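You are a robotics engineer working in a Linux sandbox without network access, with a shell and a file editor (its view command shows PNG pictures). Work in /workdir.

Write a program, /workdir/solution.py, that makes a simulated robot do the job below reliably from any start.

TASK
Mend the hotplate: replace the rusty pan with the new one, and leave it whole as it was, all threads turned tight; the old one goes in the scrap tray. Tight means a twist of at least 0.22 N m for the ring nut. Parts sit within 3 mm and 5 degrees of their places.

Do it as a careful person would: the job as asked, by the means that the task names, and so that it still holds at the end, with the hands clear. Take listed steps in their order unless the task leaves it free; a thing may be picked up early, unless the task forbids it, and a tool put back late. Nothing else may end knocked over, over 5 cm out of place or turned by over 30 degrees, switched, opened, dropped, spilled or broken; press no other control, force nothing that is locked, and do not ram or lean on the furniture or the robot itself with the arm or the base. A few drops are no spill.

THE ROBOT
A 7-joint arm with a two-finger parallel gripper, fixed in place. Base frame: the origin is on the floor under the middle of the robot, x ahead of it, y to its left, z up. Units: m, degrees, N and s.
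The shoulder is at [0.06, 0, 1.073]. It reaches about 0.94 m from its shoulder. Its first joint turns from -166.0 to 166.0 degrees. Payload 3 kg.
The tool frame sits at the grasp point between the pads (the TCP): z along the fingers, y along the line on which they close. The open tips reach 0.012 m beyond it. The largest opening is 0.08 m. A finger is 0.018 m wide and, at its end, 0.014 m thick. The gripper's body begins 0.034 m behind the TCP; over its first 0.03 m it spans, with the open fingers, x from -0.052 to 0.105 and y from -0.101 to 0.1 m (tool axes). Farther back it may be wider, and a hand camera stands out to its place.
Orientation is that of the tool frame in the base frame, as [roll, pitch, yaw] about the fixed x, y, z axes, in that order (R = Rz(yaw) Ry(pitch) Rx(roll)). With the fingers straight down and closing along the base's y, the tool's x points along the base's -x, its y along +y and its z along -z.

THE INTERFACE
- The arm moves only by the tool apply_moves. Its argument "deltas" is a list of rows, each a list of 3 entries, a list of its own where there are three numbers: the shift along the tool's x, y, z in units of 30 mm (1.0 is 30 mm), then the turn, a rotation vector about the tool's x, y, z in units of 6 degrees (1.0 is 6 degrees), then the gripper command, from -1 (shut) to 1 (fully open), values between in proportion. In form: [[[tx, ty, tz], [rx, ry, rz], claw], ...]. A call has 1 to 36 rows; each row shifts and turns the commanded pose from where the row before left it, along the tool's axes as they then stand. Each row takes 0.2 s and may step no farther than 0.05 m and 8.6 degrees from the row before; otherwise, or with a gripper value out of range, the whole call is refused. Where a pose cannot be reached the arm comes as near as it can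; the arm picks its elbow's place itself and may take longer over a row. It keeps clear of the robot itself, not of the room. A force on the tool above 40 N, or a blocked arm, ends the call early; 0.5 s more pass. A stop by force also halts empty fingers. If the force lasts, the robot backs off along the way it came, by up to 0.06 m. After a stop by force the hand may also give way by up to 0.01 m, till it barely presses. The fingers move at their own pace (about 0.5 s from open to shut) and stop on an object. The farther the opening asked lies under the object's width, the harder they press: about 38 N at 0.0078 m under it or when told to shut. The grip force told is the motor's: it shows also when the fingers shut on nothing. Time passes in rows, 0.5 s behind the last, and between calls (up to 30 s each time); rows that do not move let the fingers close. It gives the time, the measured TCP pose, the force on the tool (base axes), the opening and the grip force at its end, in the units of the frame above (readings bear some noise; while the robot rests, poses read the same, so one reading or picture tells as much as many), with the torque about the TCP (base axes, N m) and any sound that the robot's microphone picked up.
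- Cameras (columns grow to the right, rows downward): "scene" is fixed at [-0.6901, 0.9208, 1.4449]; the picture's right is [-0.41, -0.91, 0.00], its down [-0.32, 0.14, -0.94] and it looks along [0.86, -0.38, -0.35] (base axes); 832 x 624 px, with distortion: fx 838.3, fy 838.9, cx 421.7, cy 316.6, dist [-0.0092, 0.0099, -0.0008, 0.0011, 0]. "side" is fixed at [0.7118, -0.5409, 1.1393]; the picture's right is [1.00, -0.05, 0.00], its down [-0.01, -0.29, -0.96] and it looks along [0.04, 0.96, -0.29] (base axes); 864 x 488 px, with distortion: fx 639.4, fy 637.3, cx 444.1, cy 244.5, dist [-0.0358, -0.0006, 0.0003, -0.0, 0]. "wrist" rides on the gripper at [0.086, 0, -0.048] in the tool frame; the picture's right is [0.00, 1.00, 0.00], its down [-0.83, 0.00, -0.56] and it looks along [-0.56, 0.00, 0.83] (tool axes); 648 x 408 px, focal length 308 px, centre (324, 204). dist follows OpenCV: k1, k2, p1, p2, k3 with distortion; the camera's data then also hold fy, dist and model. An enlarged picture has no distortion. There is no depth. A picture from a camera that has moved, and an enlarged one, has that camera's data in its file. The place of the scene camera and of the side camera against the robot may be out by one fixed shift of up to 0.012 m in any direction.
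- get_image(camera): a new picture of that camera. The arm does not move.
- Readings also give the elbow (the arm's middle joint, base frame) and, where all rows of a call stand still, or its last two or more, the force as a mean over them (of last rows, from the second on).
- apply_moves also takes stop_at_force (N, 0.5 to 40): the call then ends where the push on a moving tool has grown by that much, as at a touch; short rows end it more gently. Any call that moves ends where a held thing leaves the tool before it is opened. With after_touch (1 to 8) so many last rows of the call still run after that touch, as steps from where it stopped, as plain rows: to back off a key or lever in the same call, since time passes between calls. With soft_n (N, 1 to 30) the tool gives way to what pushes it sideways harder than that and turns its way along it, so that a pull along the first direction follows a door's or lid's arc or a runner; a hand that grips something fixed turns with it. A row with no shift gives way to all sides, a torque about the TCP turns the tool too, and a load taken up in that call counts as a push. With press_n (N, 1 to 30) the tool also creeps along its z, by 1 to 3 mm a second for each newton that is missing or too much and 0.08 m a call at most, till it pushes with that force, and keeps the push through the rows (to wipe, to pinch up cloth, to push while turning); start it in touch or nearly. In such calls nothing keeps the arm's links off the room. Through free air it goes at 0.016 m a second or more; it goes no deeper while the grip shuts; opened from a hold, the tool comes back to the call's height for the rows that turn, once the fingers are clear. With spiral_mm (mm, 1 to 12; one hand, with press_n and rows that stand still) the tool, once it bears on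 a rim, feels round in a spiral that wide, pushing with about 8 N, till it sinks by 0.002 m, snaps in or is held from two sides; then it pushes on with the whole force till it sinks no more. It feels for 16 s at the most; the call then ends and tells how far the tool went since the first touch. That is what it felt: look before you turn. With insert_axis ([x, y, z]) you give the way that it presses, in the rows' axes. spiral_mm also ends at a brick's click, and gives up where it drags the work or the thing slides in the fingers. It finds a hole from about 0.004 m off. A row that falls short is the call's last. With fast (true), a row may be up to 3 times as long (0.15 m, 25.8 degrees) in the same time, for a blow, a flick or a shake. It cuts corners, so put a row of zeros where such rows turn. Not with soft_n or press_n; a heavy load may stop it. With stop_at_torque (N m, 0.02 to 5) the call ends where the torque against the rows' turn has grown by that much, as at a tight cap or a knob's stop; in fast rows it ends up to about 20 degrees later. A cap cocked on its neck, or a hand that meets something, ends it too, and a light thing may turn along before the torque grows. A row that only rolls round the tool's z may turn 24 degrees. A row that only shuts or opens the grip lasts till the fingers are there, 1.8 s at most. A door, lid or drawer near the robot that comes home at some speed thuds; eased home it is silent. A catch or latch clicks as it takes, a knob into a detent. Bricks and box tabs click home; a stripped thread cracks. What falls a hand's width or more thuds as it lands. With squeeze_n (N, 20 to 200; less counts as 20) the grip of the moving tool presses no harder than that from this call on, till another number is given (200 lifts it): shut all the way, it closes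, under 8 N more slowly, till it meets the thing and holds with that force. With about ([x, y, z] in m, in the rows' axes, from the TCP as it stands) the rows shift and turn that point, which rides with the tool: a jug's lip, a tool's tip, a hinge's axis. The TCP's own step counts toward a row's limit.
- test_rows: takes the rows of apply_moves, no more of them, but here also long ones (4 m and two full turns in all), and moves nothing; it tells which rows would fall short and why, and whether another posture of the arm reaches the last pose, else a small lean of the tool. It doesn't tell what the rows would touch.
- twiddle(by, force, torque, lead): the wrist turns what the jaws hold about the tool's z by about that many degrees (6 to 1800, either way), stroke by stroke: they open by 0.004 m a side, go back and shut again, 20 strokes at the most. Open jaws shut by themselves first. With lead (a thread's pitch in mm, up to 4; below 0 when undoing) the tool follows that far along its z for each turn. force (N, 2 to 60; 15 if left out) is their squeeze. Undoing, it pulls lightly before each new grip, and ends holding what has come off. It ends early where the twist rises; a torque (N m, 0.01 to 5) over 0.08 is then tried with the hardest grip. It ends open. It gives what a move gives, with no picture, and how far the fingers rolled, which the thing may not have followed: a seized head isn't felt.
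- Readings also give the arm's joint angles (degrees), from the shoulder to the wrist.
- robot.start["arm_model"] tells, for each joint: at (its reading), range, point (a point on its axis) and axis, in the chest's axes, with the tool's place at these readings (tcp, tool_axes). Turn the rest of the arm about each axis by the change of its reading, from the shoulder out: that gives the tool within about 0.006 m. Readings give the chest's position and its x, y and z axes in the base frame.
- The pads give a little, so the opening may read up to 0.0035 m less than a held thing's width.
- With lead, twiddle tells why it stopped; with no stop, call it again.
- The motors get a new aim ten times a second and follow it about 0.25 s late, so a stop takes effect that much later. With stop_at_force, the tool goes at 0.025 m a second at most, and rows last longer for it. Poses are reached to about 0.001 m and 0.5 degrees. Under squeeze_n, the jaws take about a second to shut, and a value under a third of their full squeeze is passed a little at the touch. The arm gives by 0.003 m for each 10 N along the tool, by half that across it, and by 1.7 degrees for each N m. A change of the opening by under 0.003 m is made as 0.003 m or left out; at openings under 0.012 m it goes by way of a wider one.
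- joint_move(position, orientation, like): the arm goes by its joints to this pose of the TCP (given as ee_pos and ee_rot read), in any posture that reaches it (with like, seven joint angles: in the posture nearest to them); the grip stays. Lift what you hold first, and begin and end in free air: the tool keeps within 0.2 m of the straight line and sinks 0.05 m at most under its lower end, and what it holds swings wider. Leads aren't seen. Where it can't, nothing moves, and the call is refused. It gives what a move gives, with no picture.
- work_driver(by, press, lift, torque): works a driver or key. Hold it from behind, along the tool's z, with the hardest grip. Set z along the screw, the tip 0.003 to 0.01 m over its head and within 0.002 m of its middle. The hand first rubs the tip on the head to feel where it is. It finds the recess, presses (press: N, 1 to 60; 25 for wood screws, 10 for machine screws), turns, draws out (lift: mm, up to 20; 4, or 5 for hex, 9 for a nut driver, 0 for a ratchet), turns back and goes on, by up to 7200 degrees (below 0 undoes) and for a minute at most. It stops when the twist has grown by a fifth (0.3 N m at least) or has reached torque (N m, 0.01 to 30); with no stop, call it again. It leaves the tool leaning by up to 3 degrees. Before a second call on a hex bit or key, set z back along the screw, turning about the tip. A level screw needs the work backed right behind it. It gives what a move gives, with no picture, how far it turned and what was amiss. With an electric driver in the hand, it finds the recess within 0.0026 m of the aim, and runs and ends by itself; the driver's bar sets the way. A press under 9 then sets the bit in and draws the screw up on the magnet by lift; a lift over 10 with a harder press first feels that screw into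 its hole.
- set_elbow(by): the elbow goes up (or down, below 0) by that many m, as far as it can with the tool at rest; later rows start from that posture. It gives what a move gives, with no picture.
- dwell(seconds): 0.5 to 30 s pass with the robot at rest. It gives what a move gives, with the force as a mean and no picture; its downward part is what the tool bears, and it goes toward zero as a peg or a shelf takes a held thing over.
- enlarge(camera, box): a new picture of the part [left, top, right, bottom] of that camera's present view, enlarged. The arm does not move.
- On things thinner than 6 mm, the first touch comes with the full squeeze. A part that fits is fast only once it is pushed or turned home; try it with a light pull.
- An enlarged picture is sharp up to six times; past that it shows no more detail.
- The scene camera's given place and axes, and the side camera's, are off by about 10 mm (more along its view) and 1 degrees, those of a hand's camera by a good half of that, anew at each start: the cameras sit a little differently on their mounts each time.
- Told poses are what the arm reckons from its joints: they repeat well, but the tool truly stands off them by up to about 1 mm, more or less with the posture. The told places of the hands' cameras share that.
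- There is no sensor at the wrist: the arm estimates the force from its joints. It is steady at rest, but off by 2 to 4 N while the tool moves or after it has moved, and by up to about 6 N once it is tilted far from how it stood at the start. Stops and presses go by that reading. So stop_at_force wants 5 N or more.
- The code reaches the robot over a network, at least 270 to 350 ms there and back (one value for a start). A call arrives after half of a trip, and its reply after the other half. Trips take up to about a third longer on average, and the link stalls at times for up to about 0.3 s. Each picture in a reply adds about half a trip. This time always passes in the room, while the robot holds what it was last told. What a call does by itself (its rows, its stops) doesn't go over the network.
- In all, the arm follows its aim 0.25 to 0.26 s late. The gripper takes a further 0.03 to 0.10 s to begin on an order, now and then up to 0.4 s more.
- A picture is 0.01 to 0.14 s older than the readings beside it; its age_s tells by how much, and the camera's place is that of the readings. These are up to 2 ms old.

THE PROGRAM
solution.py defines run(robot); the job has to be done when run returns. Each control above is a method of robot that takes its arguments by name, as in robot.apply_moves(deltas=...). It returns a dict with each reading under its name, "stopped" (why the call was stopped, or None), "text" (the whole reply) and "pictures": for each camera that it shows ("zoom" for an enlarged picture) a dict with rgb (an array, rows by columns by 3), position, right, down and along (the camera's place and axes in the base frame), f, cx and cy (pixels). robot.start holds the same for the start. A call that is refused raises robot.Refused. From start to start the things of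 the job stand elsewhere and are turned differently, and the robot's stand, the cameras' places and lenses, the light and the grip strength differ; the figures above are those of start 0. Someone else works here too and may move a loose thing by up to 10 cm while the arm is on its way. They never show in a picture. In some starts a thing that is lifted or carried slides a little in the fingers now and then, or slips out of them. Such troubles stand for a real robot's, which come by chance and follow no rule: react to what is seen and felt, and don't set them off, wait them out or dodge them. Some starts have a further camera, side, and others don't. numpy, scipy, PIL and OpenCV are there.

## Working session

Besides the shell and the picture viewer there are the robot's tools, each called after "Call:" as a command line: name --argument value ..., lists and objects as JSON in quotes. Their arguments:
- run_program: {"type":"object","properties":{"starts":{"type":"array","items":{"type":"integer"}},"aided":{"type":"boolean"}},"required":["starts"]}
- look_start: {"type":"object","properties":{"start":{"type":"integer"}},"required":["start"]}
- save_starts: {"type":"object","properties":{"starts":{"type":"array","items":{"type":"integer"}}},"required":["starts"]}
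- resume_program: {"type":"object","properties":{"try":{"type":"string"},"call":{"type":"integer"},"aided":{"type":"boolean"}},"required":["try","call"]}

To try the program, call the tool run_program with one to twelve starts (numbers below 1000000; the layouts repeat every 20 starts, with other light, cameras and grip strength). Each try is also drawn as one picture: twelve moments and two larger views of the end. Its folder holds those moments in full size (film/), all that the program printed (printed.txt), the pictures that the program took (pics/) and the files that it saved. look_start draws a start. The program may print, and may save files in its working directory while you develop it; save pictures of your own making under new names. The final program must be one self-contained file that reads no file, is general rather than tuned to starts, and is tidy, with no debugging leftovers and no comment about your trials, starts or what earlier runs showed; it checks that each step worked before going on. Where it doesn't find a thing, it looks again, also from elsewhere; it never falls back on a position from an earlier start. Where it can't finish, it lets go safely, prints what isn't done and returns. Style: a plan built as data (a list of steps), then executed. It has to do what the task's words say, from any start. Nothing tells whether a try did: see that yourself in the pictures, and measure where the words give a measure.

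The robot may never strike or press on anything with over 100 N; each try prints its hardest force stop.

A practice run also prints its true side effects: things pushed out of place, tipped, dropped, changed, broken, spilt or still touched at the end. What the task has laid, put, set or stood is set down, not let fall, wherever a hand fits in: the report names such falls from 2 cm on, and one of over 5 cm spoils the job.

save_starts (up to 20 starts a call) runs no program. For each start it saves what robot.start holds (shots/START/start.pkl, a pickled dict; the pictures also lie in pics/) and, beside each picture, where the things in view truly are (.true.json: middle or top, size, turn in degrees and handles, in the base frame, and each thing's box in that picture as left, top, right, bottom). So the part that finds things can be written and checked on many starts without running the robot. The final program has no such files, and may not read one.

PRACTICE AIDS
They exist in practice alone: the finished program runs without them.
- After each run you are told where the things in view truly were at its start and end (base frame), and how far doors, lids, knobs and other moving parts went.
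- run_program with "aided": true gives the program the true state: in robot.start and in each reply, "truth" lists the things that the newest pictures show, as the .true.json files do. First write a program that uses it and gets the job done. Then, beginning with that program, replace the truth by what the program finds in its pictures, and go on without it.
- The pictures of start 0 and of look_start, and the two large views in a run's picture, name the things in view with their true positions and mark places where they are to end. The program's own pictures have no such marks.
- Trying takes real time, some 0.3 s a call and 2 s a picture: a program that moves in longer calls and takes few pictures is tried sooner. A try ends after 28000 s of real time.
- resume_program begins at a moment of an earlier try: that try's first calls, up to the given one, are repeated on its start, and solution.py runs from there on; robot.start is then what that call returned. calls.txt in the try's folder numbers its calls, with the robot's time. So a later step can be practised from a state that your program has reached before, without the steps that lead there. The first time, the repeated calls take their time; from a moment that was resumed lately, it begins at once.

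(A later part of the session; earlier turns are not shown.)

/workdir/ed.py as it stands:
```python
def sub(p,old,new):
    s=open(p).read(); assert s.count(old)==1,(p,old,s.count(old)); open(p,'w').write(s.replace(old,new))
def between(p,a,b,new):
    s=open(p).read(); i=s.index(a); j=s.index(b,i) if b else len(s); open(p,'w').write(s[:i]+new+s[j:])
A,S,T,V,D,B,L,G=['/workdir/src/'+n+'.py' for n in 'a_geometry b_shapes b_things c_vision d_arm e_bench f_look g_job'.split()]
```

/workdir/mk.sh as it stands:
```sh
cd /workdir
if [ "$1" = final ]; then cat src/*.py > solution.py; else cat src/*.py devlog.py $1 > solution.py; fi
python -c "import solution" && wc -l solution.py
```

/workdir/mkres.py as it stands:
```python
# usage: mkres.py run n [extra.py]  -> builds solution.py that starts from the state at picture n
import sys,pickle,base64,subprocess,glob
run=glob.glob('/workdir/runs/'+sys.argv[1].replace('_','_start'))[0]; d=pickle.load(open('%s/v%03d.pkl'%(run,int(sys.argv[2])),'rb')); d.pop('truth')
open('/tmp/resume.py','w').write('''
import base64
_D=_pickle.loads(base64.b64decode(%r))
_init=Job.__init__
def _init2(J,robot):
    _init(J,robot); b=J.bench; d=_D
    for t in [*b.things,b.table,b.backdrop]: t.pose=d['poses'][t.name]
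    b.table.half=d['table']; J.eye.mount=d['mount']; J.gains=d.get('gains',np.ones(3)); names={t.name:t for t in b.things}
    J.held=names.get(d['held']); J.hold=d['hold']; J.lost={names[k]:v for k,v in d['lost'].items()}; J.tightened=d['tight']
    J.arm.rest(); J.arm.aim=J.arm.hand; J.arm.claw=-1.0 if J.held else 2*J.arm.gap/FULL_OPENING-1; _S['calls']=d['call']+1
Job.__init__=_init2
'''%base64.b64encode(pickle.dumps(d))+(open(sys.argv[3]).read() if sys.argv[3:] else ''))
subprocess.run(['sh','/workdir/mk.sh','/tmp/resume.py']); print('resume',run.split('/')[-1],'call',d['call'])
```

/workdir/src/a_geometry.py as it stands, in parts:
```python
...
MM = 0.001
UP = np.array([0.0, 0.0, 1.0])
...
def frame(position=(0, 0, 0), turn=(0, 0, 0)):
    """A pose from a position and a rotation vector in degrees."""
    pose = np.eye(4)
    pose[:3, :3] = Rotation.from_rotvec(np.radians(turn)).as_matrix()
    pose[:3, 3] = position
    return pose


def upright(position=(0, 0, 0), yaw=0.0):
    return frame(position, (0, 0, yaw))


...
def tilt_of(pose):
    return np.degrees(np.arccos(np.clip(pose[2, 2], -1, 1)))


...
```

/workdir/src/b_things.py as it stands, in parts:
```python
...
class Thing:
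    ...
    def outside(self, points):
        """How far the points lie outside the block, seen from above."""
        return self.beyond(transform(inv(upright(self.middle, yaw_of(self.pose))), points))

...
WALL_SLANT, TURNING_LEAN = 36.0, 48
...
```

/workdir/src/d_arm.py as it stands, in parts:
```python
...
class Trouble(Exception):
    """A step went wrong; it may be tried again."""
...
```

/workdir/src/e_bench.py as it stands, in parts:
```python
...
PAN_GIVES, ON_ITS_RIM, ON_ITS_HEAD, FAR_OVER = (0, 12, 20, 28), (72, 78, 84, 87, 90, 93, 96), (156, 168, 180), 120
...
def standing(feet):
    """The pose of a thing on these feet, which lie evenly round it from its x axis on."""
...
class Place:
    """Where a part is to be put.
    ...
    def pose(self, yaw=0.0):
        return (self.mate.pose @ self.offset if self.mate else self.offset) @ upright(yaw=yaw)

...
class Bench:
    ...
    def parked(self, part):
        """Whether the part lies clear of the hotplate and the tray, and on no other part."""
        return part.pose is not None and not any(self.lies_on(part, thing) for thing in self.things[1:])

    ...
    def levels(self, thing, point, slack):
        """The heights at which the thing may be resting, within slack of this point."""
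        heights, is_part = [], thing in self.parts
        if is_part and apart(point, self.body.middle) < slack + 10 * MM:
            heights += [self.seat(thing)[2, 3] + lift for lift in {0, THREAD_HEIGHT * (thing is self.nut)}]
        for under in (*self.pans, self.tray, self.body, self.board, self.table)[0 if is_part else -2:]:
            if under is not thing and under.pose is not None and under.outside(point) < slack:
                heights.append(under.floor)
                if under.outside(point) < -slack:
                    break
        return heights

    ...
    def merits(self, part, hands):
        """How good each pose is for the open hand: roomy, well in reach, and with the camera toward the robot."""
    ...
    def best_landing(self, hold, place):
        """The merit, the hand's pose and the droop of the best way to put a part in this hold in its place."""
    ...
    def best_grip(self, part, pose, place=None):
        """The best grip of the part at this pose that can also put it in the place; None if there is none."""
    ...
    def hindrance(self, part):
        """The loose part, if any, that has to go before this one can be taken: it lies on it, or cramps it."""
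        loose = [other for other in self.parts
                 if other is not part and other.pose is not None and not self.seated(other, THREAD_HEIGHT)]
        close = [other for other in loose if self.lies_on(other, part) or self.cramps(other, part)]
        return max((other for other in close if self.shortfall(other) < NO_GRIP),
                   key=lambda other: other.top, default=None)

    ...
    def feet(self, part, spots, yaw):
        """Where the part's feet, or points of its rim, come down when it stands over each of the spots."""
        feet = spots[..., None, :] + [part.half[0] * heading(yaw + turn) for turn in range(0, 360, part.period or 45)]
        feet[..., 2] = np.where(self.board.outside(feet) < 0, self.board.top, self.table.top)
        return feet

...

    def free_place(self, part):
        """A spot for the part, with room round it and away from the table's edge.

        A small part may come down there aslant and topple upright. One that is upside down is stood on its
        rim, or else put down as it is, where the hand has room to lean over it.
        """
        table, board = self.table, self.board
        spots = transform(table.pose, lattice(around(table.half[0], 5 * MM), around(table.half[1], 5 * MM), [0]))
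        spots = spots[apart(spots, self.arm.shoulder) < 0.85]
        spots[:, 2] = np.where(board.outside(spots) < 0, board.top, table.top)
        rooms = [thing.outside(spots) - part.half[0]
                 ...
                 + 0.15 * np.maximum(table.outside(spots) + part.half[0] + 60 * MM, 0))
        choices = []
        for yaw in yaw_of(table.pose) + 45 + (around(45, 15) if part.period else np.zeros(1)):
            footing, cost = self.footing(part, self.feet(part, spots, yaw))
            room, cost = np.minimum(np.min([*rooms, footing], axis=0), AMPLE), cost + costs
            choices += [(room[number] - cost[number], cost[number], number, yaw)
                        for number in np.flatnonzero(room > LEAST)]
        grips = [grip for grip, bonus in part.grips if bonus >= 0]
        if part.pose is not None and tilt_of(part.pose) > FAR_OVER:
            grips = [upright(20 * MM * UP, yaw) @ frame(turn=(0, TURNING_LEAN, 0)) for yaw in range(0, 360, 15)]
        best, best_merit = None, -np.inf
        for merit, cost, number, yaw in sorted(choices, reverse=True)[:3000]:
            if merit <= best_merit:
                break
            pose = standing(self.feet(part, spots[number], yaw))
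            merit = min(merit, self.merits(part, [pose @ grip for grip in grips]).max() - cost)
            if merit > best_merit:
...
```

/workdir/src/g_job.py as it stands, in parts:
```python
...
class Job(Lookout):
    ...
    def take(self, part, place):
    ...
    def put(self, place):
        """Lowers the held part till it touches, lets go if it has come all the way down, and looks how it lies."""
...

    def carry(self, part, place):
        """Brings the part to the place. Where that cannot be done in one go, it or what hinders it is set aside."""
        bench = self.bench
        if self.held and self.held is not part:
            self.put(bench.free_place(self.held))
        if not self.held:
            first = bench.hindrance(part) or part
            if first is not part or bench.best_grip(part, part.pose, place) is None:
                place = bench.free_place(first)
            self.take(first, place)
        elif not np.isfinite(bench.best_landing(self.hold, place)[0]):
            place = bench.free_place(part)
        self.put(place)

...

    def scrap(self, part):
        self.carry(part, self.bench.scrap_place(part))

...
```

```bash
cd /workdir && LIM=40 python odd.py 078_start417 | cut -c1-150; LIM=16 python odd.py 078_start422 078_start425 | cut -c1-150;  LIM=50 python odd.py 078_start424 | cut -c1-150
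```

```text
== 078_start417
 208.0 DROPPED burner cap on pot grate off 44 fall 36
 213.5 TROUBLE in set_aside dropped on purpose
 214.8 v22 LOSE burner cap
 234.6 v25 examine burner cap True flat 0.90 at [280.5 622.7 742.1] tilt 179.5 ERR [-0.5 -0.3 -0.9] cpu 1
 252.8 slanted 0.96 at [330.5 682.1 768.7] tilt 0.1 ERR [-0.5 -0.9 -0.3]
 286.1 DROPPED pot grate on new pan off 106 fall 44
 291.3 TROUBLE in set_aside dropped on purpose
 292.6 v28 LOSE pot grate
 313.3 slanted 0.95 at [873.5 97.6 774.5] tilt 5.5 ERR [-0.5 -0.4 -0.5]
 313.3 v31 examine pot grate True flat 0.77 at [873.5 97.6 774.5] tilt 5.5 ERR [-0.5 -0.4 -0.5] cpu 17
 367.0 DROPPED flame crown on burner cap off 17 fall 33
 372.3 TROUBLE in set_aside dropped on purpose
 373.7 v33 LOSE flame crown
 395.0 slanted 0.96 at [191.1 598.9 744.4] tilt 179.9 ERR [ 0.1 -0.1 -0.6]
 395.0 v36 examine flame crown True flat 0.68 at [191.1 598.9 744.4] tilt 179.9 ERR [ 0.1 -0.1 -0.6] cpu 3
 955.0 slanted 0.62 at [697.9 216.7 753.3] tilt 10.5 ERR [ 18.9 1.7 -19.7]
 955.0 v61 LOSE flame crown
 955.0 TROUBLE in follow the flame crown is not where it should be
 976.4 slanted 0.71 at [679.5 220.3 772.8] tilt 89.1 ERR [ 0.5 5.3 -0.2]
 976.4 v64 examine flame crown True flat 0.49 at [678.3 215.5 772.9] tilt 90.4 ERR [-0.7 0.5 -0.1] cpu 5
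 995.4 slanted 0.86 at [678.7 215. 773.7] tilt 89.9 ERR [-0.3 0. 0.7]
1126.4 TROUBLE in line_up the hand has no room to put the burner cap down
1128.8 TROUBLE in line_up the hand has no room to put the burner cap down
1131.6 TROUBLE in line_up the hand has no room to put the burner cap down
1134.2 TROUBLE in line_up the hand has no room to put the burner cap down
1136.8 TROUBLE in line_up the hand has no room to put the burner cap down
1139.3 TROUBLE in line_up the hand has no room to put the burner cap down
1141.9 TROUBLE in line_up the hand has no room to put the burner cap down
1144.4 TROUBLE in line_up the hand has no room to put the burner cap down
1144.4 TROUBLE in line_up the hand has no room to put the burner cap down
1144.4 TROUBLE in line_up the hand has no room to put the burner cap down
1144.4 TROUBLE in line_up the hand has no room to put the burner cap down
1144.4 GIVE UP gap 54.7
1144.4 v75 LOSE burner cap
== 078_start422
 452.7 DROPPED ring nut on flame crown off 28 fall 26
 457.8 TROUBLE in set_aside dropped on purpose
 459.1 v30 LOSE ring nut
 486.4 slanted 0.84 at [833.4 212.4 765.7] tilt 88.8 ERR [-0.6 0.4 -0.3]
 486.4 v33 examine ring nut True flat 0.51 at [833.4 212.4 765.7] tilt 88.8 ERR [-0.6 0.4 -0.3] cpu 3
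 589.8 DROPPED new pan on pot grate off 42 fall 39
 594.8 TROUBLE in fit dropped on purpose
 596.1 v40 LOSE new pan
 621.9 TROUBLE in look the arm did not get where it was sent
 638.0 slanted 0.52 at [306.7 635.1 779.6] tilt 22.8 ERR [ 13.7 16.1 -32.4]
 638.0 v43 examine new pan False flat 0.37 at [306.7 635.1 779.6] tilt 22.8 ERR [ 13.7 16.1 -32.4] cpu 3
 657.2 slanted 0.52 at [289.2 636.7 779.6] tilt 32.0 ERR [ -3.8 17.7 -32.4]
 657.2 v45 examine new pan False flat 0.32 at [289.2 636.7 779.6] tilt 32.0 ERR [ -3.8 17.7 -32.4] cpu 3
 680.2 slanted 0.47 at [290.7 614.6 796.4] tilt 93.0 ERR [ -2.3 -4.4 -15.6]
 680.2 v48 examine new pan False flat 0.09 at [290.7 614.6 796.4] tilt 93.0 ERR [ -2.3 -4.4 -15.6] cpu 2
 699.0 slanted 0.52 at [306.9 632.2 783.3] tilt 26.7 ERR [ 13.9 13.2 -28.7]
== 078_start425
 171.1 slanted 0.93 at [429. 692.8 774.9] tilt 5.6 ERR [ 2. -1.2 -0.1]
 258.4 DROPPED flame crown on burner cap off 21 fall 19
 263.5 TROUBLE in set_aside dropped on purpose
 264.8 v27 LOSE flame crown
 285.1 slanted 0.96 at [246.6 581.2 753.3] tilt 30.3 ERR [ 1.6 -0.8 -0.7]
 285.1 v30 examine flame crown True flat 0.70 at [246.6 581.2 753.3] tilt 30.3 ERR [ 1.6 -0.8 -0.7] cpu 3
 305.0 slanted 0.95 at [246.2 581.1 753.5] tilt 30.2 ERR [ 1.2 -0.9 -0.5]
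 585.9 DROPPED rusty pan on pot grate off 82 fall 41
 590.8 TROUBLE in scrap dropped on purpose
 592.1 v40 LOSE rusty pan
 614.1 slanted 0.92 at [503.1 573.3 774. ] tilt 16.3 ERR [ 1.1 -1.7 0. ]
 614.1 v43 examine rusty pan True flat 0.58 at [503.1 573.3 774. ] tilt 16.3 ERR [ 1.1 -1.7 0. ] cpu 4
 632.2 slanted 0.95 at [503.5 573.6 773.9] tilt 16.5 ERR [ 1.5 -1.4 -0.1]
 708.5 DROPPED new pan on pot grate off 37 fall 28
 713.5 TROUBLE in fit dropped on purpose
 714.8 v50 LOSE new pan
== 078_start424
 206.1 DROPPED burner cap on pot grate off 82 fall 18
 211.1 TROUBLE in set_aside dropped on purpose
 212.4 v22 LOSE burner cap
 232.5 slanted 0.96 at [863.3 30.4 769.9] tilt 0.2 ERR [ 0.3 -0.6 -1.1]
 232.5 v25 examine burner cap True flat 0.54 at [863.3 30.4 769.9] tilt 0.2 ERR [ 0.3 -0.6 -1.1] cpu 4
 245.6 HINDRANCE pot grate
 264.4 stop[123] apply_moves stopped in row 2: the held thing left the tool; the [ 1. -0.5 0. ] gap 0.0
 264.4 TROUBLE in line_up the load slipped out on the way
 265.6 v27 LOSE pot grate
 285.8 v30 examine pot grate True flat 0.94 at [881.3 -79.4 769. ] tilt 0.0 ERR [ 0.3 -0.4 -0. ] cpu 1
 294.6   v31 glance tr [('cap', '0.00', '0.96')]
 294.6 v31 LOSE burner cap
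 315.2 v34 examine burner cap True flat 0.88 at [798.7 -5. 755.2] tilt 0.0 ERR [-0.3 -0. -3.8] cpu 1
 330.3 slanted 0.97 at [799.1 -5.3 758.2] tilt 15.2 ERR [ 0.1 -0.3 -0.8]
 334.1 slanted 0.97 at [799.3 -5.3 758.4] tilt 15.4 ERR [ 0.3 -0.3 -0.6]
 405.0 DROPPED flame crown on pot grate off 81 fall 18
 410.0 TROUBLE in set_aside dropped on purpose
 411.3 v41 LOSE flame crown
 434.1 slanted 0.72 at [866.2 -3.8 774.8] tilt 50.5 ERR [ 9.2 -3.8 -14.2]
 434.1 v44 examine flame crown True flat 0.38 at [866.2 -3.8 774.8] tilt 50.5 ERR [ 9.2 -3.8 -14.2] cpu 3
 442.3 HINDRANCE pot grate
 466.4 v47 LOSE flame crown
 466.4 TROUBLE in line_up something near the hand has been moved
 511.5 slanted 0.00 at [506.1 449.6 774.5] tilt 96.4 ERR [ 25.1 97.6 -137.5]
 511.5 v50 examine flame crown False flat 0.00 at [509.5 449.5 761. ] tilt 0.0 ERR [ 28.5 97.5 -151. ] cpu 2
 546.6 slanted 0.30 at [843.8 -64.9 751.8] tilt 90.5 ERR [ 6.8 78.1 -162.2]
 546.6 v52 examine flame crown False flat 0.00 at [843.8 -64.9 751.8] tilt 90.5 ERR [ 6.8 78.1 -162.2] cpu 2
 576.7 slanted 0.67 at [666.1 303.4 849.8] tilt 56.9 ERR [ 112.1 51.4 -124.2]
 576.7 v55 examine flame crown True flat 0.24 at [667.6 302. 852.1] tilt 123.4 ERR [ 113.6 50. -121.9] cpu 2
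 588.4   v56 glance tr [('crown', '0.35', '0.70')]
 630.1   v60 glance tr [('crown', '0.37', '1.00')]
 630.1 v60 LOSE flame crown
 646.9 slanted 0.76 at [866. 27.6 767.8] tilt 33.4 ERR [ 3. -3.4 -5.2]
 646.9 v63 examine flame crown True flat 0.50 at [866. 27.6 767.8] tilt 33.4 ERR [ 3. -3.4 -5.2] cpu 3
 655.3 HINDRANCE pot grate
 678.3 v66 LOSE flame crown
 678.3 TROUBLE in line_up something near the hand has been moved
 719.4 slanted 0.00 at [893. -3.7 733.7] tilt 2.0 ERR [ 100. 63.3 -171.3]
 719.4 v69 examine flame crown False flat 0.00 at [901.7 3.2 752.9] tilt 180.0 ERR [ 108.7 70.2 -152.1] cpu 2
 744.5 slanted 0.56 at [830.9 183.4 771.7] tilt 57.9 ERR [ 67.9 102.4 -157.3]
 744.5 v71 examine flame crown False flat 0.18 at [830.9 183.4 771.7] tilt 57.9 ERR [ 67.9 102.4 -157.3] cpu 2
 777.7 slanted 0.45 at [648.7 283. 848.5] tilt 92.3 ERR [ 51.7 74. -127.5]
 777.7 v74 examine flame crown False flat 0.25 at [648.7 283. 848.5] tilt 92.3 ERR [ 51.7 74. -127.5] cpu 2
 813.0 slanted 0.24 at [839.8 138.2 769.1] tilt 89.9 ERR [ -6.2 87.2 -156.9]
 813.0 v76 examine flame crown False flat 0.04 at [839.8 138.2 769.1] tilt 89.9 ERR [ -6.2 87.2 -156.9] cpu 2
 848.0 slanted 0.24 at [1059.4 -189.7 768.2] tilt 44.8 ERR [ 270.4 -65.7 -136.8]
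 848.0 v79 examine flame crown False flat 0.00 at [1059.4 -189.7 768.2] tilt 44.8 ERR [ 270.4 -65.7 -136.8] cpu 2
 870.9 slanted 0.41 at [772.9 -12.3 763.6] tilt 69.5 ERR [ 57.9 -86.3 -146.4]
 870.9 v81 examine flame crown False flat 0.10 at [770.6 -8.1 765.8] tilt 110.5 ERR [ 55.6 -82.1 -144.2] cpu 2
 912.5 slanted 0.46 at [461.7 383.7 776.9] tilt 88.7 ERR [ 21.7 81.7 -132.1]
 912.5 v84 examine flame crown False flat 0.00 at [461.7 383.7 776.9] tilt 88.7 ERR [ 21.7 81.7 -132.1] cpu 2
 939.9 slanted 0.22 at [818. 100.8 776.7] tilt 89.2 ERR [ 20. 104.8 -145.3]
 939.9 v86 examine flame crown False flat 0.00 at [818. 100.8 776.7] tilt 89.2 ERR [ 20. 104.8 -145.3] cpu 2
```

```bash
cd /workdir && ls runs | cut -c1-3 | uniq -c | tail -32 | tr '\n' ' '; echo; grep -h "TROUBLE in" runs/0[5-6]*/log.txt runs/07[0-4]*/log.txt | sed 's/^ *[0-9.]* //' | grep -v purpose | sed -E 's/(pot grate|burner cap|flame crown|ring nut|new pan|rusty pan)/X/' | sort | uniq -c | sort -rn | head -30; grep -c "something near" runs/0[5-7]*/log.txt | grep -v ":0"; grep -n "left the tool" runs/078_start424/log.txt; sed -n '/1126.4 TROUBLE/q;p' runs/078_start417/log.txt | tail -12 | cut -c1-170
```

```text
      1 047       1 048       1 049       4 050       1 051       2 052       2 053       1 054       1 055       1 056       1 057       1 058       1 059       1 060       2 061       1 062       1 063       2 064       1 065       1 066       1 067       1 068      12 069       4 070       2 071       4 072      12 073      12 074       1 075       8 076       1 077      12 078 
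     33 TROUBLE in line_up the arm did not get where it was sent
     23 TROUBLE in follow the X is not where it should be
     21 TROUBLE in close_in the hand has no room to take the X
     10 TROUBLE in take the X did not come up with the fingers
      9 TROUBLE in close_in the fingers met something on their way to the X
      8 TROUBLE in set_aside there is no free spot for the X
      5 TROUBLE in put the X does not go down into its place
      5 TROUBLE in line_up the arm was stopped on its way
      3 TROUBLE in take_stock the X is nowhere to be seen
      3 TROUBLE in line_up the load slipped out on the way
      2 TROUBLE in put the X slipped out
      2 TROUBLE in look the arm was stopped on its way
      1 TROUBLE in survey the hotplate is nowhere to be seen
      1 TROUBLE in look the load slipped out on the way
      1 TROUBLE in line_up the X was not carried all the way
runs/078_start424/log.txt:2
36: 264.4   stop[123] apply_moves stopped in row 2: the held thing left the tool; the  [ 1.  -0.5  0. ] gap 0.0
144:1274.7   stop[580] apply_moves stopped in row 13: the held thing left the tool; the [-0.2  0.9  1.6] gap 0.0
1072.9   v71 follow hotplate score 0.91 shown 0.67 at [695.5 393.9 778.2] tilt 0.0 ERR [  0.5   0.9 -14.8]
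1072.9   lined up tilt 0 roll -0 droop 0.0
1079.4   let go, off [0.3 0.4 0.3]
1085.5   v72 follow hotplate score 0.92 shown 0.83 at [695.5 394.  778.2] tilt 0.0 ERR [  0.5   1.  -14.8]
1085.5   v72 follow flame crown score 0.93 shown 0.91 at [695.9 394.3 838.8] tilt 0.0 ERR [-0.1  0.3 -0.2]
1092.5   v73 glance tray 0.98/1.00 hotplate 0.92/0.95 grate 0.94/1.00 cap 0.95/1.00 crown 0.91/0.91 nut 0.00/0.15 pan 0.91/1.00 pan 0.98/0.83
1092.5 STEP[449] fit burner cap
1105.1   v74 follow burner cap score 0.93 shown 1.00 at [281.  623.  742.5] tilt 180.0 ERR [ 0.   0.  -0.5]
1110.1   gripped at tilt 48 roll -94 off [0.5 0.4 0.8]
1114.2   taken gap 54.7 force 30.1
1125.1   elbow 104 -> 40 [ 88.   46.8 -26.4 104.6 -48.3   6.5  90.3] moved [0.1 0.5 0.4]
1126.4   v75 held burner cap None score 0.80 shown 0.86 at [357.  642.8 798.4] tilt 104.0 ERR [-0.  -0.2  0.4] changed [ 1.4 -0.1  0.5] 7.9
```

```bash
cd /workdir && python - <<'E'
from ed import *
sub(B,'''        for under in (*self.pans, self.tray, self.body, self.board, self.table)[0 if is_part else -2:]:
''','''        if is_part and thing is not self.grate and self.parked(self.grate) and self.grate.outside(point) < 0:
            heights.append(self.grate.top)
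        for under in (*self.pans, self.tray, self.body, self.board, self.table)[0 if is_part else -2:]:
''')
sub(B,'''    def free_place(self, part):
        """A spot for the part, with room round it and away from the table's edge.
''','''    def free_place(self, part, hold=None):
        """A spot for the part, which may be in this hold, with room round it and away from the table's edge.
''')
between(B,'''        if part.pose is not None and tilt_of(part.pose) > FAR_OVER:''',None,'''        if tilt_of(part.pose if hold is None else hold) > FAR_OVER:
            grips = [upright(20 * MM * UP, yaw) @ frame(turn=(0, TURNING_LEAN, 0)) for yaw in range(0, 360, 15)]
        gives = [*range(0, 25 if part is self.grate else 61, 12), *(ON_ITS_RIM + ON_ITS_HEAD) * bool(part.waist)]
        best, best_merit = None, -np.inf
        for merit, cost, number, yaw in sorted(choices, reverse=True)[:3000]:
            if merit <= best_merit:
                break
            place = Place(part, standing(self.feet(part, spots[number], yaw)), gives=gives)
            merit = min(merit, self.merits(part, [place.pose() @ grip for grip in grips]).max() - cost)
            if merit > best_merit and (hold is None or np.isfinite(self.best_landing(hold, place)[0])):
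                best, best_merit = place, merit
        if best is None:
            raise Trouble(f"there is no free spot for the {part.name}")
        return best
''')
between(G,'''    def carry(self, part, place):''','''    def scrap(self, part):''','''    def carry(self, part, place=None):
        """Brings the part to the place, or to a free spot.

        Where that cannot be done in one go, it or what hinders it is set aside for now.
        """
        bench = self.bench
        if self.held:
            if not (place and self.held is part and np.isfinite(bench.best_landing(self.hold, place)[0])):
                place = bench.free_place(self.held, self.hold)
        else:
            first = bench.hindrance(part) or part
            if not (place and first is part and bench.best_grip(part, part.pose, place) is not None):
                place = bench.free_place(first)
            self.take(first, place)
        self.put(place)

    # ---- skills

    def set_aside(self, part):
        self.carry(part)

''')
E
grep -n "free_place" src/*.py; python mkres.py 078_417 73
```

```text
src/e_bench.py:266:    def free_place(self, part, hold=None):
src/g_job.py:141:                place = bench.free_place(self.held, self.hold)
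src/g_job.py:145:                place = bench.free_place(first)
1799 solution.py
resume 078_start417 call 449
```

Call:
resume_program --try "078_start417" --call 449 --aided true

```text
start 417: the program ran to its end; ended at 1358 s after 133 calls; force stops 0; side effects: none; picture: runs/079_start417/film.png
truly, at the start (base frame, m): hotplate middle [0.695, 0.394, 0.793], turned -44.0 degrees; new pan middle [0.79, 0.192, 0.756], turned -77.0 degrees; flame crown middle [0.696, 0.395, 0.839], turned -44.0 degrees; burner cap middle [0.696, 0.395, 0.85], turned -44.0 degrees; pot grate middle [0.696, 0.395, 0.844], turned -44.0 degrees; ring nut middle [0.696, 0.395, 0.821], turned -44.0 degrees; rusty pan middle [0.696, 0.395, 0.819], turned -44.0 degrees; scrap tray top [0.506, 0.515, 0.751], turned -43.0 degrees; scrap tray middle [0.506, 0.515, 0.759], turned -43.0 degrees
truly, at the end (base frame, m): hotplate middle [0.695, 0.393, 0.793], turned -44.0 degrees; new pan middle [0.696, 0.395, 0.819], turned 7.0 degrees; flame crown middle [0.696, 0.394, 0.839], turned 21.0 degrees; burner cap middle [0.696, 0.394, 0.85], turned 111.0 degrees; pot grate middle [0.696, 0.394, 0.844], turned 46.0 degrees; ring nut middle [0.696, 0.394, 0.821], turned -35.0 degrees; rusty pan middle [0.505, 0.514, 0.76], turned 2.0 degrees; scrap tray top [0.506, 0.515, 0.751], turned -43.0 degrees
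Trouble: the hand has no room to put the burner cap down.
Trouble: the burner cap is not where it should be.
The hotplate is mended.
```

```bash
cd /workdir && LIM=30 python odd.py 079 | cut -c1-150; python mkres.py 078_422 40; grep -n "v40\|v41\|TROUBLE in look" -A1 runs/078_start422/log.txt | head -20 | cut -c1-170; sed -n '/^2[5-9][0-9] /p' runs/078_start422/calls.txt | head -50 | awk '{printf "%s %s %s; ", $1,$2,$4}'
```

```text
== 079_start417
1132.2 TROUBLE in line_up the hand has no room to put the burner cap down
1156.8 slanted 0.51 at [326.2 603.6 744.6] tilt 6.2 ERR [ 10.2 9.6 -18.4]
1156.8 v5 LOSE burner cap
1156.8 TROUBLE in follow the burner cap is not where it should be
1181.4 slanted 0.88 at [316.3 593.7 762.2] tilt 89.4 ERR [ 0.3 -0.3 -0.8]
1181.4 v8 examine burner cap True flat 0.43 at [316.3 593.7 762.2] tilt 89.4 ERR [ 0.3 -0.3 -0.8] cpu 3
1205.9 slanted 0.96 at [315.1 592.9 762.3] tilt 89.1 ERR [-0.9 -1.1 -0.7]
1309.1 slanted 0.95 at [872.6 98.6 774.8] tilt 5.7 ERR [-0.4 0.6 -0.2]
1799 solution.py
resume 078_start422 call 252
67: 565.2   v40 follow new pan score 0.90 shown 1.00 at [705.5 136.4 756.1] tilt 0.0 ERR [-0.5  0.4  0.1]
68- 570.0   gripped at tilt 31 roll 128 off [-0.4  0.8 -0.1]
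--
73: 596.1   v40 LOSE new pan
74- 604.7   joint_move [  97.8   17.8  -16.5  103.5  155.6  -33.2 -207.9] [  99.2   17.9  -18.2  103.5  156.4  -33.1 -208.5] [0.2193, 0.5484, 1.0233]
--
86: 621.9 TROUBLE in look the arm did not get where it was sent
87- 638.0      slanted 0.52 at [306.7 635.1 779.6] tilt 22.8 ERR [ 13.7  16.1 -32.4]
250 563.9 apply_moves; 251 565.2 dwell; 252 565.6 get_image; 253 568.3 apply_moves; 254 570.0 apply_moves; 255 571.0 apply_moves; 256 573.3 apply_moves; 257 574.4 apply_moves; 258 582.3 apply_moves; 259 588.8 apply_moves; 260 589.8 apply_moves; 261 591.0 apply_moves; 262 592.4 dwell; 263 593.6 apply_moves; 264 594.8 apply_moves; 265 596.1 dwell; 266 597.7 apply_moves; 267 598.9 apply_moves; 268 600.6 apply_moves; 269 602.0 apply_moves; 270 603.5 apply_moves; 271 604.7 joint_move; 272 605.8 joint_move; 273 607.0 joint_move; 274 608.5 joint_move; 275 609.7 joint_move; 276 610.9 joint_move; 277 613.0 joint_move; 278 614.6 joint_move; 279 616.4 joint_move; 280 618.2 joint_move; 281 620.0 joint_move; 282 621.9 joint_move; 283 623.2 dwell; 284 625.2 apply_moves; 285 626.5 dwell; 286 626.9 get_image; 287 630.2 apply_moves; 288 631.5 dwell; 289 631.9 get_image; 290 636.7 apply_moves; 291 638.0 dwell; 292 638.3 get_image; 293 649.6 apply_moves; 294 651.0 dwell; 295 651.3 get_image; 296 655.9 apply_moves; 297 657.2 dwell; 298 657.5 get_image; 299 662.5 apply_moves; 
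```

```bash
cd /workdir && python mkres.py 078_422 41
```

```text
1799 solution.py
resume 078_start422 call 286
```

Call:
resume_program --try "078_start422" --call 286 --aided true

```text
start 422: the program ran to its end; ended at 1150 s after 220 calls; force stops 0; side effects: none; picture: runs/080_start422/film.png
truly, at the start (base frame, m): hotplate middle [0.569, 0.302, 0.793], turned -43.0 degrees; new pan middle [0.706, 0.136, 0.756], turned -43.0 degrees; flame crown middle [0.57, 0.303, 0.839], turned -43.0 degrees; burner cap middle [0.57, 0.303, 0.85], turned -43.0 degrees; pot grate middle [0.57, 0.303, 0.844], turned -43.0 degrees; ring nut middle [0.57, 0.303, 0.821], turned -43.0 degrees; rusty pan middle [0.57, 0.303, 0.819], turned -43.0 degrees; scrap tray top [0.427, 0.464, 0.751], turned -46.0 degrees; maple pastry board middle [0.587, 0.313, 0.741], turned -46.0 degrees
truly, at the end (base frame, m): hotplate middle [0.567, 0.302, 0.793], turned -44.0 degrees; new pan middle [0.568, 0.304, 0.819], turned -71.0 degrees; flame crown middle [0.568, 0.302, 0.839], turned -43.0 degrees; burner cap middle [0.567, 0.301, 0.85], turned -41.0 degrees; pot grate middle [0.568, 0.302, 0.844], turned -44.0 degrees; ring nut middle [0.568, 0.303, 0.821], turned 113.0 degrees; rusty pan middle [0.427, 0.464, 0.76], turned 11.0 degrees; scrap tray top [0.427, 0.464, 0.751], turned -46.0 degrees
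Trouble: the burner cap is not where it should be.
The hotplate is mended.
```

```bash
cd /workdir && LIM=30 python odd.py 080 | cut -c1-150; python mkres.py 078_425 51
```

```text
== 080_start422
 719.9 slanted 0.86 at [833.1 212.2 765.2] tilt 90.4 ERR [-0.9 0.2 -0.8]
 811.9 stop[381] apply_moves stopped in row 2: it sank and bears again, or is hel [-0.8 0.1 0.5] gap 0.0374
1019.2 slanted 0.00 at [700.7 1.7 745.4] tilt 1.0 ERR [-86.3 -57.3 -9.6]
1019.2 v26 LOSE burner cap
1019.2 TROUBLE in follow the burner cap is not where it should be
1042.5 v29 examine burner cap True flat 0.97 at [786.8 59.6 754.7] tilt 0.0 ERR [-0.2 0.6 -0.3] cpu 1
1799 solution.py
resume 078_start425 call 331
```

Call:
resume_program --try "078_start425" --call 331 --aided true

```text
start 425: the program ran to its end; ended at 1131 s after 164 calls; force stops 0; side effects: none; picture: runs/081_start425/film.png
truly, at the start (base frame, m): hotplate middle [0.656, 0.342, 0.793], turned -48.0 degrees; new pan middle [0.77, 0.177, 0.756], turned 130.0 degrees; flame crown middle [0.657, 0.343, 0.839], turned -48.0 degrees; burner cap middle [0.657, 0.343, 0.85], turned -48.0 degrees; pot grate middle [0.657, 0.343, 0.844], turned -48.0 degrees; ring nut middle [0.657, 0.343, 0.821], turned -48.0 degrees; rusty pan middle [0.657, 0.343, 0.819], turned -48.0 degrees; scrap tray top [0.528, 0.527, 0.751], turned -47.0 degrees
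truly, at the end (base frame, m): hotplate middle [0.656, 0.342, 0.793], turned -48.0 degrees; new pan middle [0.656, 0.343, 0.819], turned 108.0 degrees; flame crown middle [0.657, 0.342, 0.839], turned -47.0 degrees; burner cap middle [0.657, 0.342, 0.85], turned -49.0 degrees; pot grate middle [0.657, 0.343, 0.844], turned -48.0 degrees; ring nut middle [0.657, 0.343, 0.821], turned -26.0 degrees; rusty pan middle [0.527, 0.527, 0.76], turned -55.0 degrees; scrap tray top [0.528, 0.527, 0.751], turned -47.0 degrees
The hotplate is mended.
```

```bash
cd /workdir && cat src/a_geometry.py src/b_shapes.py
```

```text
"""Mends the hotplate: strips the burner, scraps the rusty pan, fits the new one, builds it all up again.

Everything is found with the hand camera, by fitting the outlines of the things' shapes to its pictures.
Poses are 4 x 4 matrices in the base frame. A thing's own frame sits under its middle, with z up.
The hand's frame is the tool frame turned over: z runs up the fingers, and the camera stands at -x.
"""
import collections
import contextlib
import copy
import functools
import itertools

import cv2
import numpy as np
from numpy.linalg import inv, norm
from scipy.spatial.transform import Rotation

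MM = 0.001
UP = np.array([0.0, 0.0, 1.0])
SIDES = (-1, 1)


# ------------------------------------------------------------------------------------------ frames

def frame(position=(0, 0, 0), turn=(0, 0, 0)):
    """A pose from a position and a rotation vector in degrees."""
    pose = np.eye(4)
    pose[:3, :3] = Rotation.from_rotvec(np.radians(turn)).as_matrix()
    pose[:3, 3] = position
    return pose


def upright(position=(0, 0, 0), yaw=0.0):
    return frame(position, (0, 0, yaw))


def overturned(height):
    """A half turn about a level axis at this height."""
    return frame(2 * height * UP, (180, 0, 0))


def raised(pose, height):
    return frame(height * UP) @ pose


def at_height(pose, height):
    return raised(pose, height - pose[2, 3])


def transform(pose, points):
    return points @ pose[:3, :3].T + pose[:3, 3]


def place_of(pose):
    return pose[:3, 3]


def yaw_of(pose):
    return np.degrees(np.arctan2(pose[1, 0] - pose[0, 1], pose[0, 0] + pose[1, 1]))


def turn_of(pose):
    return np.degrees(Rotation.from_matrix(pose[:3, :3]).as_rotvec())


def lean_of(pose):
    """The turn that is left of a pose once its yaw is taken out."""
    return turn_of(upright(yaw=-yaw_of(pose)) @ pose)


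def tilt_of(pose):
    return np.degrees(np.arccos(np.clip(pose[2, 2], -1, 1)))


def turned(pose, turn, about):
    """The pose, turned by a rotation vector in degrees about a point."""
    return frame(about, turn) @ frame(-np.asarray(about)) @ pose


def apart(first, second):
    """The distance between two points, seen from above."""
    return norm((first - second)[..., :2], axis=-1)


def near(first, second, distance, angle):
    """Whether two poses lie within this distance and angle of each other."""
    return norm(place_of(first) - place_of(second)) < distance and norm(turn_of(inv(first) @ second)) < angle


def heading(yaw):
    return np.array([np.cos(np.radians(yaw)), np.sin(np.radians(yaw)), 0.0])


def bearing(vector):
    return np.degrees(np.arctan2(vector[1], vector[0]))


def wrapped(angle, period=360.0):
    return (angle + period / 2) % period - period / 2


def unit(vectors):
    return vectors / np.maximum(norm(vectors, axis=-1, keepdims=True), 1e-12)


def lattice(*axes):
    """All combinations of the values on the axes, one to a row."""
    return np.stack(np.meshgrid(*axes, indexing="ij"), axis=-1).reshape(-1, len(axes))


def around(half, step):
    """Values a step apart from -half to half."""
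    count = int(round(half / step))
    return step * np.arange(-count, count + 1)


def nearby(sideways, step, upward=0):
    """Shifts a step apart, as far as given to each side and up and down; all three in mm."""
    return MM * lattice(around(sideways, step), around(sideways, step), around(upward, step))


# ------------------------------------------------------------------------------------------ shapes

class Sweep:
    """A profile of (radius, height) in mm, from the underside outward and up, swept round z.

    A hollow profile is a closed loop; another one is shut at both ends. stretch draws the circles out
    to rounded rectangles. creases are the numbers of the profile's points that show as lines.
    """

    def __init__(self, profile, creases=(), hollow=False, stretch=(0, 0), at=(0, 0, 0), yaw=0, sides=32):
        angle = (np.arange(sides) + 0.5) * 2 * np.pi / sides
        spokes = np.stack([np.cos(angle), np.sin(angle), 0 * angle], axis=1) / np.cos(np.pi / sides / 1.2)
        rings = [np.sign(spokes) * (*stretch, 0) + radius * spokes + height * UP for radius, height in profile]
        ends = (rings[-1], rings[0]) if hollow else (rings[0] * UP, rings[-1] * UP)
        self.rings = transform(upright(yaw=yaw), MM * (np.array([ends[0], *rings, ends[1]]) + at))
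        self.creases = np.isin(np.arange(len(profile)), creases)


class Shape:
    """The triangles of some sweeps, points along their edges, and spots on the first sweep's surface.

    The points lie spacing mm apart. lines, in mm, stand in for the edges where only these are well defined.
    """

    def __init__(self, sweeps, spacing=2.5, lines=()):
        triangles, edges = [], []
        for sweep in sweeps:
            ring, beside = sweep.rings, np.roll(sweep.rings, -1, axis=1)
            normal = unit(np.cross(beside[:-1] - ring[1:], beside[1:] - ring[:-1]))
            triangles += [np.stack(corners, axis=2).reshape(-1, 3, 3)
                          for corners in ((ring[:-1], beside[:-1], beside[1:]), (ring[:-1], beside[1:], ring[1:]))]
            crease = np.broadcast_to(sweep.creases[:, None, None], ring[1:-1].shape)
            edges += [np.stack(edge, axis=2).reshape(-1, 5, 3) for edge in (
                (ring[1:-1], beside[1:-1], normal[:-1], normal[1:], crease),
                (ring[2:], ring[1:-1], np.roll(normal[1:], 1, axis=1), normal[1:], 0 * normal[1:]))]
        if lines:
            edges = [[(MM * np.array(start), MM * np.array(end), UP, UP, np.ones(3)) for start, end in lines]]
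        self.triangles = np.concatenate(triangles)
        start, end, first, second, crease = np.concatenate(edges).transpose(1, 0, 2)
        convex = np.sum(np.cross(second, first) * unit(end - start), axis=1) > 0.01
        counts = np.ceil(norm(end - start, axis=1) / spacing / MM).astype(int) * (convex | (crease[:, 0] > 0))
        edge = np.repeat(np.arange(len(counts)), counts)
        share = np.concatenate([(np.arange(count) + 0.5) / count for count in counts if count])
        self.points = start[edge] + share[:, None] * (end - start)[edge]
        self.tangents = unit(end - start)[edge]
        self.normals = np.stack([first[edge], second[edge]])
        self.crease = crease[edge, 0] > 0
        skin = np.concatenate(triangles[:2])
        a, b, c = skin.transpose(1, 0, 2)
        areas, chance = np.cross(b - a, c - a), np.random.default_rng(0)
        faces = chance.choice(len(areas), 300, p=norm(areas, axis=1) / norm(areas, axis=1).sum())
        self.spots = np.einsum("nk,nkj->nj", chance.dirichlet((2, 2, 2), len(faces)), skin[faces])
        self.spot_normals = unit(areas[faces])

    def contour(self, eye):
        """Which edge points lie on the silhouette or on a crease that faces the eye."""
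        first, second = np.sum(self.normals * (eye - self.points), axis=2) > 0
        return (first != second) | (self.crease & first)

    def face(self, eye):
        """Which spots of the surface face the eye squarely."""
        return np.sum(self.spot_normals * unit(eye - self.spots), axis=1) > 0.45


QUARTERS = (0, 90, 180, 270)
PAN_SHAPE = Shape([Sweep([(11.8, 0), (49.9, 0), (63, 18), (59.3, 18), (48.4, 3), (11.8, 3)],
                         (2, 3, 4, 5), True, sides=48)])
NUT_SHAPE = Shape([Sweep([(11.4, 0), (18.4, 0), (19.1, 1), (19.1, 15), (18.4, 16.3), (11.4, 16.3)],
                         (1, 4, 5), True)], 1.5)
CROWN_SHAPE = Shape([Sweep([(11.6, 1.6), (13, 0), (19.7, 0), (27, 5.2), (27, 20), (19.9, 20), (18.7, 12), (11.6, 12)],
                           (0, 3, 4, 5, 7), True)], 2)
CAP_SHAPE = Shape([Sweep([(16.2, 0), (18, 1.8), (18, 6.8), (28, 6.8), (28, 14.7), (10, 16)], (1, 3, 4))], 2)
GRATE_SHAPE = Shape(
    [Sweep([(83.8, 22.7), (91.5, 22.7), (91.5, 27.9), (83.8, 27.9)], (), True, sides=48)]
    + [Sweep([(2.5, -0.5), (4.9, 3), (4.9, 55)], at=(88, 0, 0), yaw=yaw, sides=12) for yaw in QUARTERS]
    + [Sweep([(0, 54.2), (0, 67.4)], stretch=(36.1, 3.65), at=(56.9, 0, 0), yaw=yaw, sides=4) for yaw in QUARTERS])
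BODY_SHAPE = Shape(
    [Sweep([(6.5, 4), (6.5, 59.4), (2.9, 63)], stretch=(98.45, 93.45), sides=12),
     Sweep([(11, 63), (11, 89.8), (9.6, 93.2), (6.8, 93.2)], (2, 3))]
    + [Sweep([(7.75, 63), (10.5, 63), (10.5, 71), (7.75, 71)], (2, 3), True, at=(88, 0, 0), yaw=yaw + 45, sides=16)
       for yaw in QUARTERS])
TRAY_SHAPE = Shape([Sweep([(9.2, 3), (10, 24), (6.9, 24), (6.9, 4)], stretch=(69.9, 64.9), sides=16)])
BOARD_SHAPE = Shape([Sweep([(0, 0), (0, 11.5)], (1,), stretch=(360, 165), sides=4)], 5)


def fingers_shape(gap):
    """The two fingers, whose dark pads show sharp seams against their white backs."""
    half = gap / MM / 2
    pads = [Sweep([(0, -9), (0, 8)], stretch=(8.8, 4.7), at=(0, side * (half + 4.7), 0), sides=4) for side in SIDES]
    backs = [Sweep([(0, -9), (0, 8), (9, 34)], stretch=(8.8, 2.5), at=(0, side * (half + 11.9), 0), sides=4)
             for side in SIDES]
    seams = [((-8.8, side * (half + y), -7), (-8.8, side * (half + y), 5)) for side in SIDES for y in (9.4, 14.35)]
    tips = [((-9.5, side * (half + 2), -9), (-9.5, side * (half + 13), -9)) for side in SIDES]
    return Shape(pads + backs, 0.5, seams + tips)


def finger_backs(gap):
    """Points on the fingers' white backs, on the side toward the camera."""
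    return MM * np.array([(-8.8, side * (gap / MM / 2 + y + max(z - 8, 0) / 3), z)
                          for side in SIDES for y in (11, 12, 13) for z in range(-4, 21, 2)])
```

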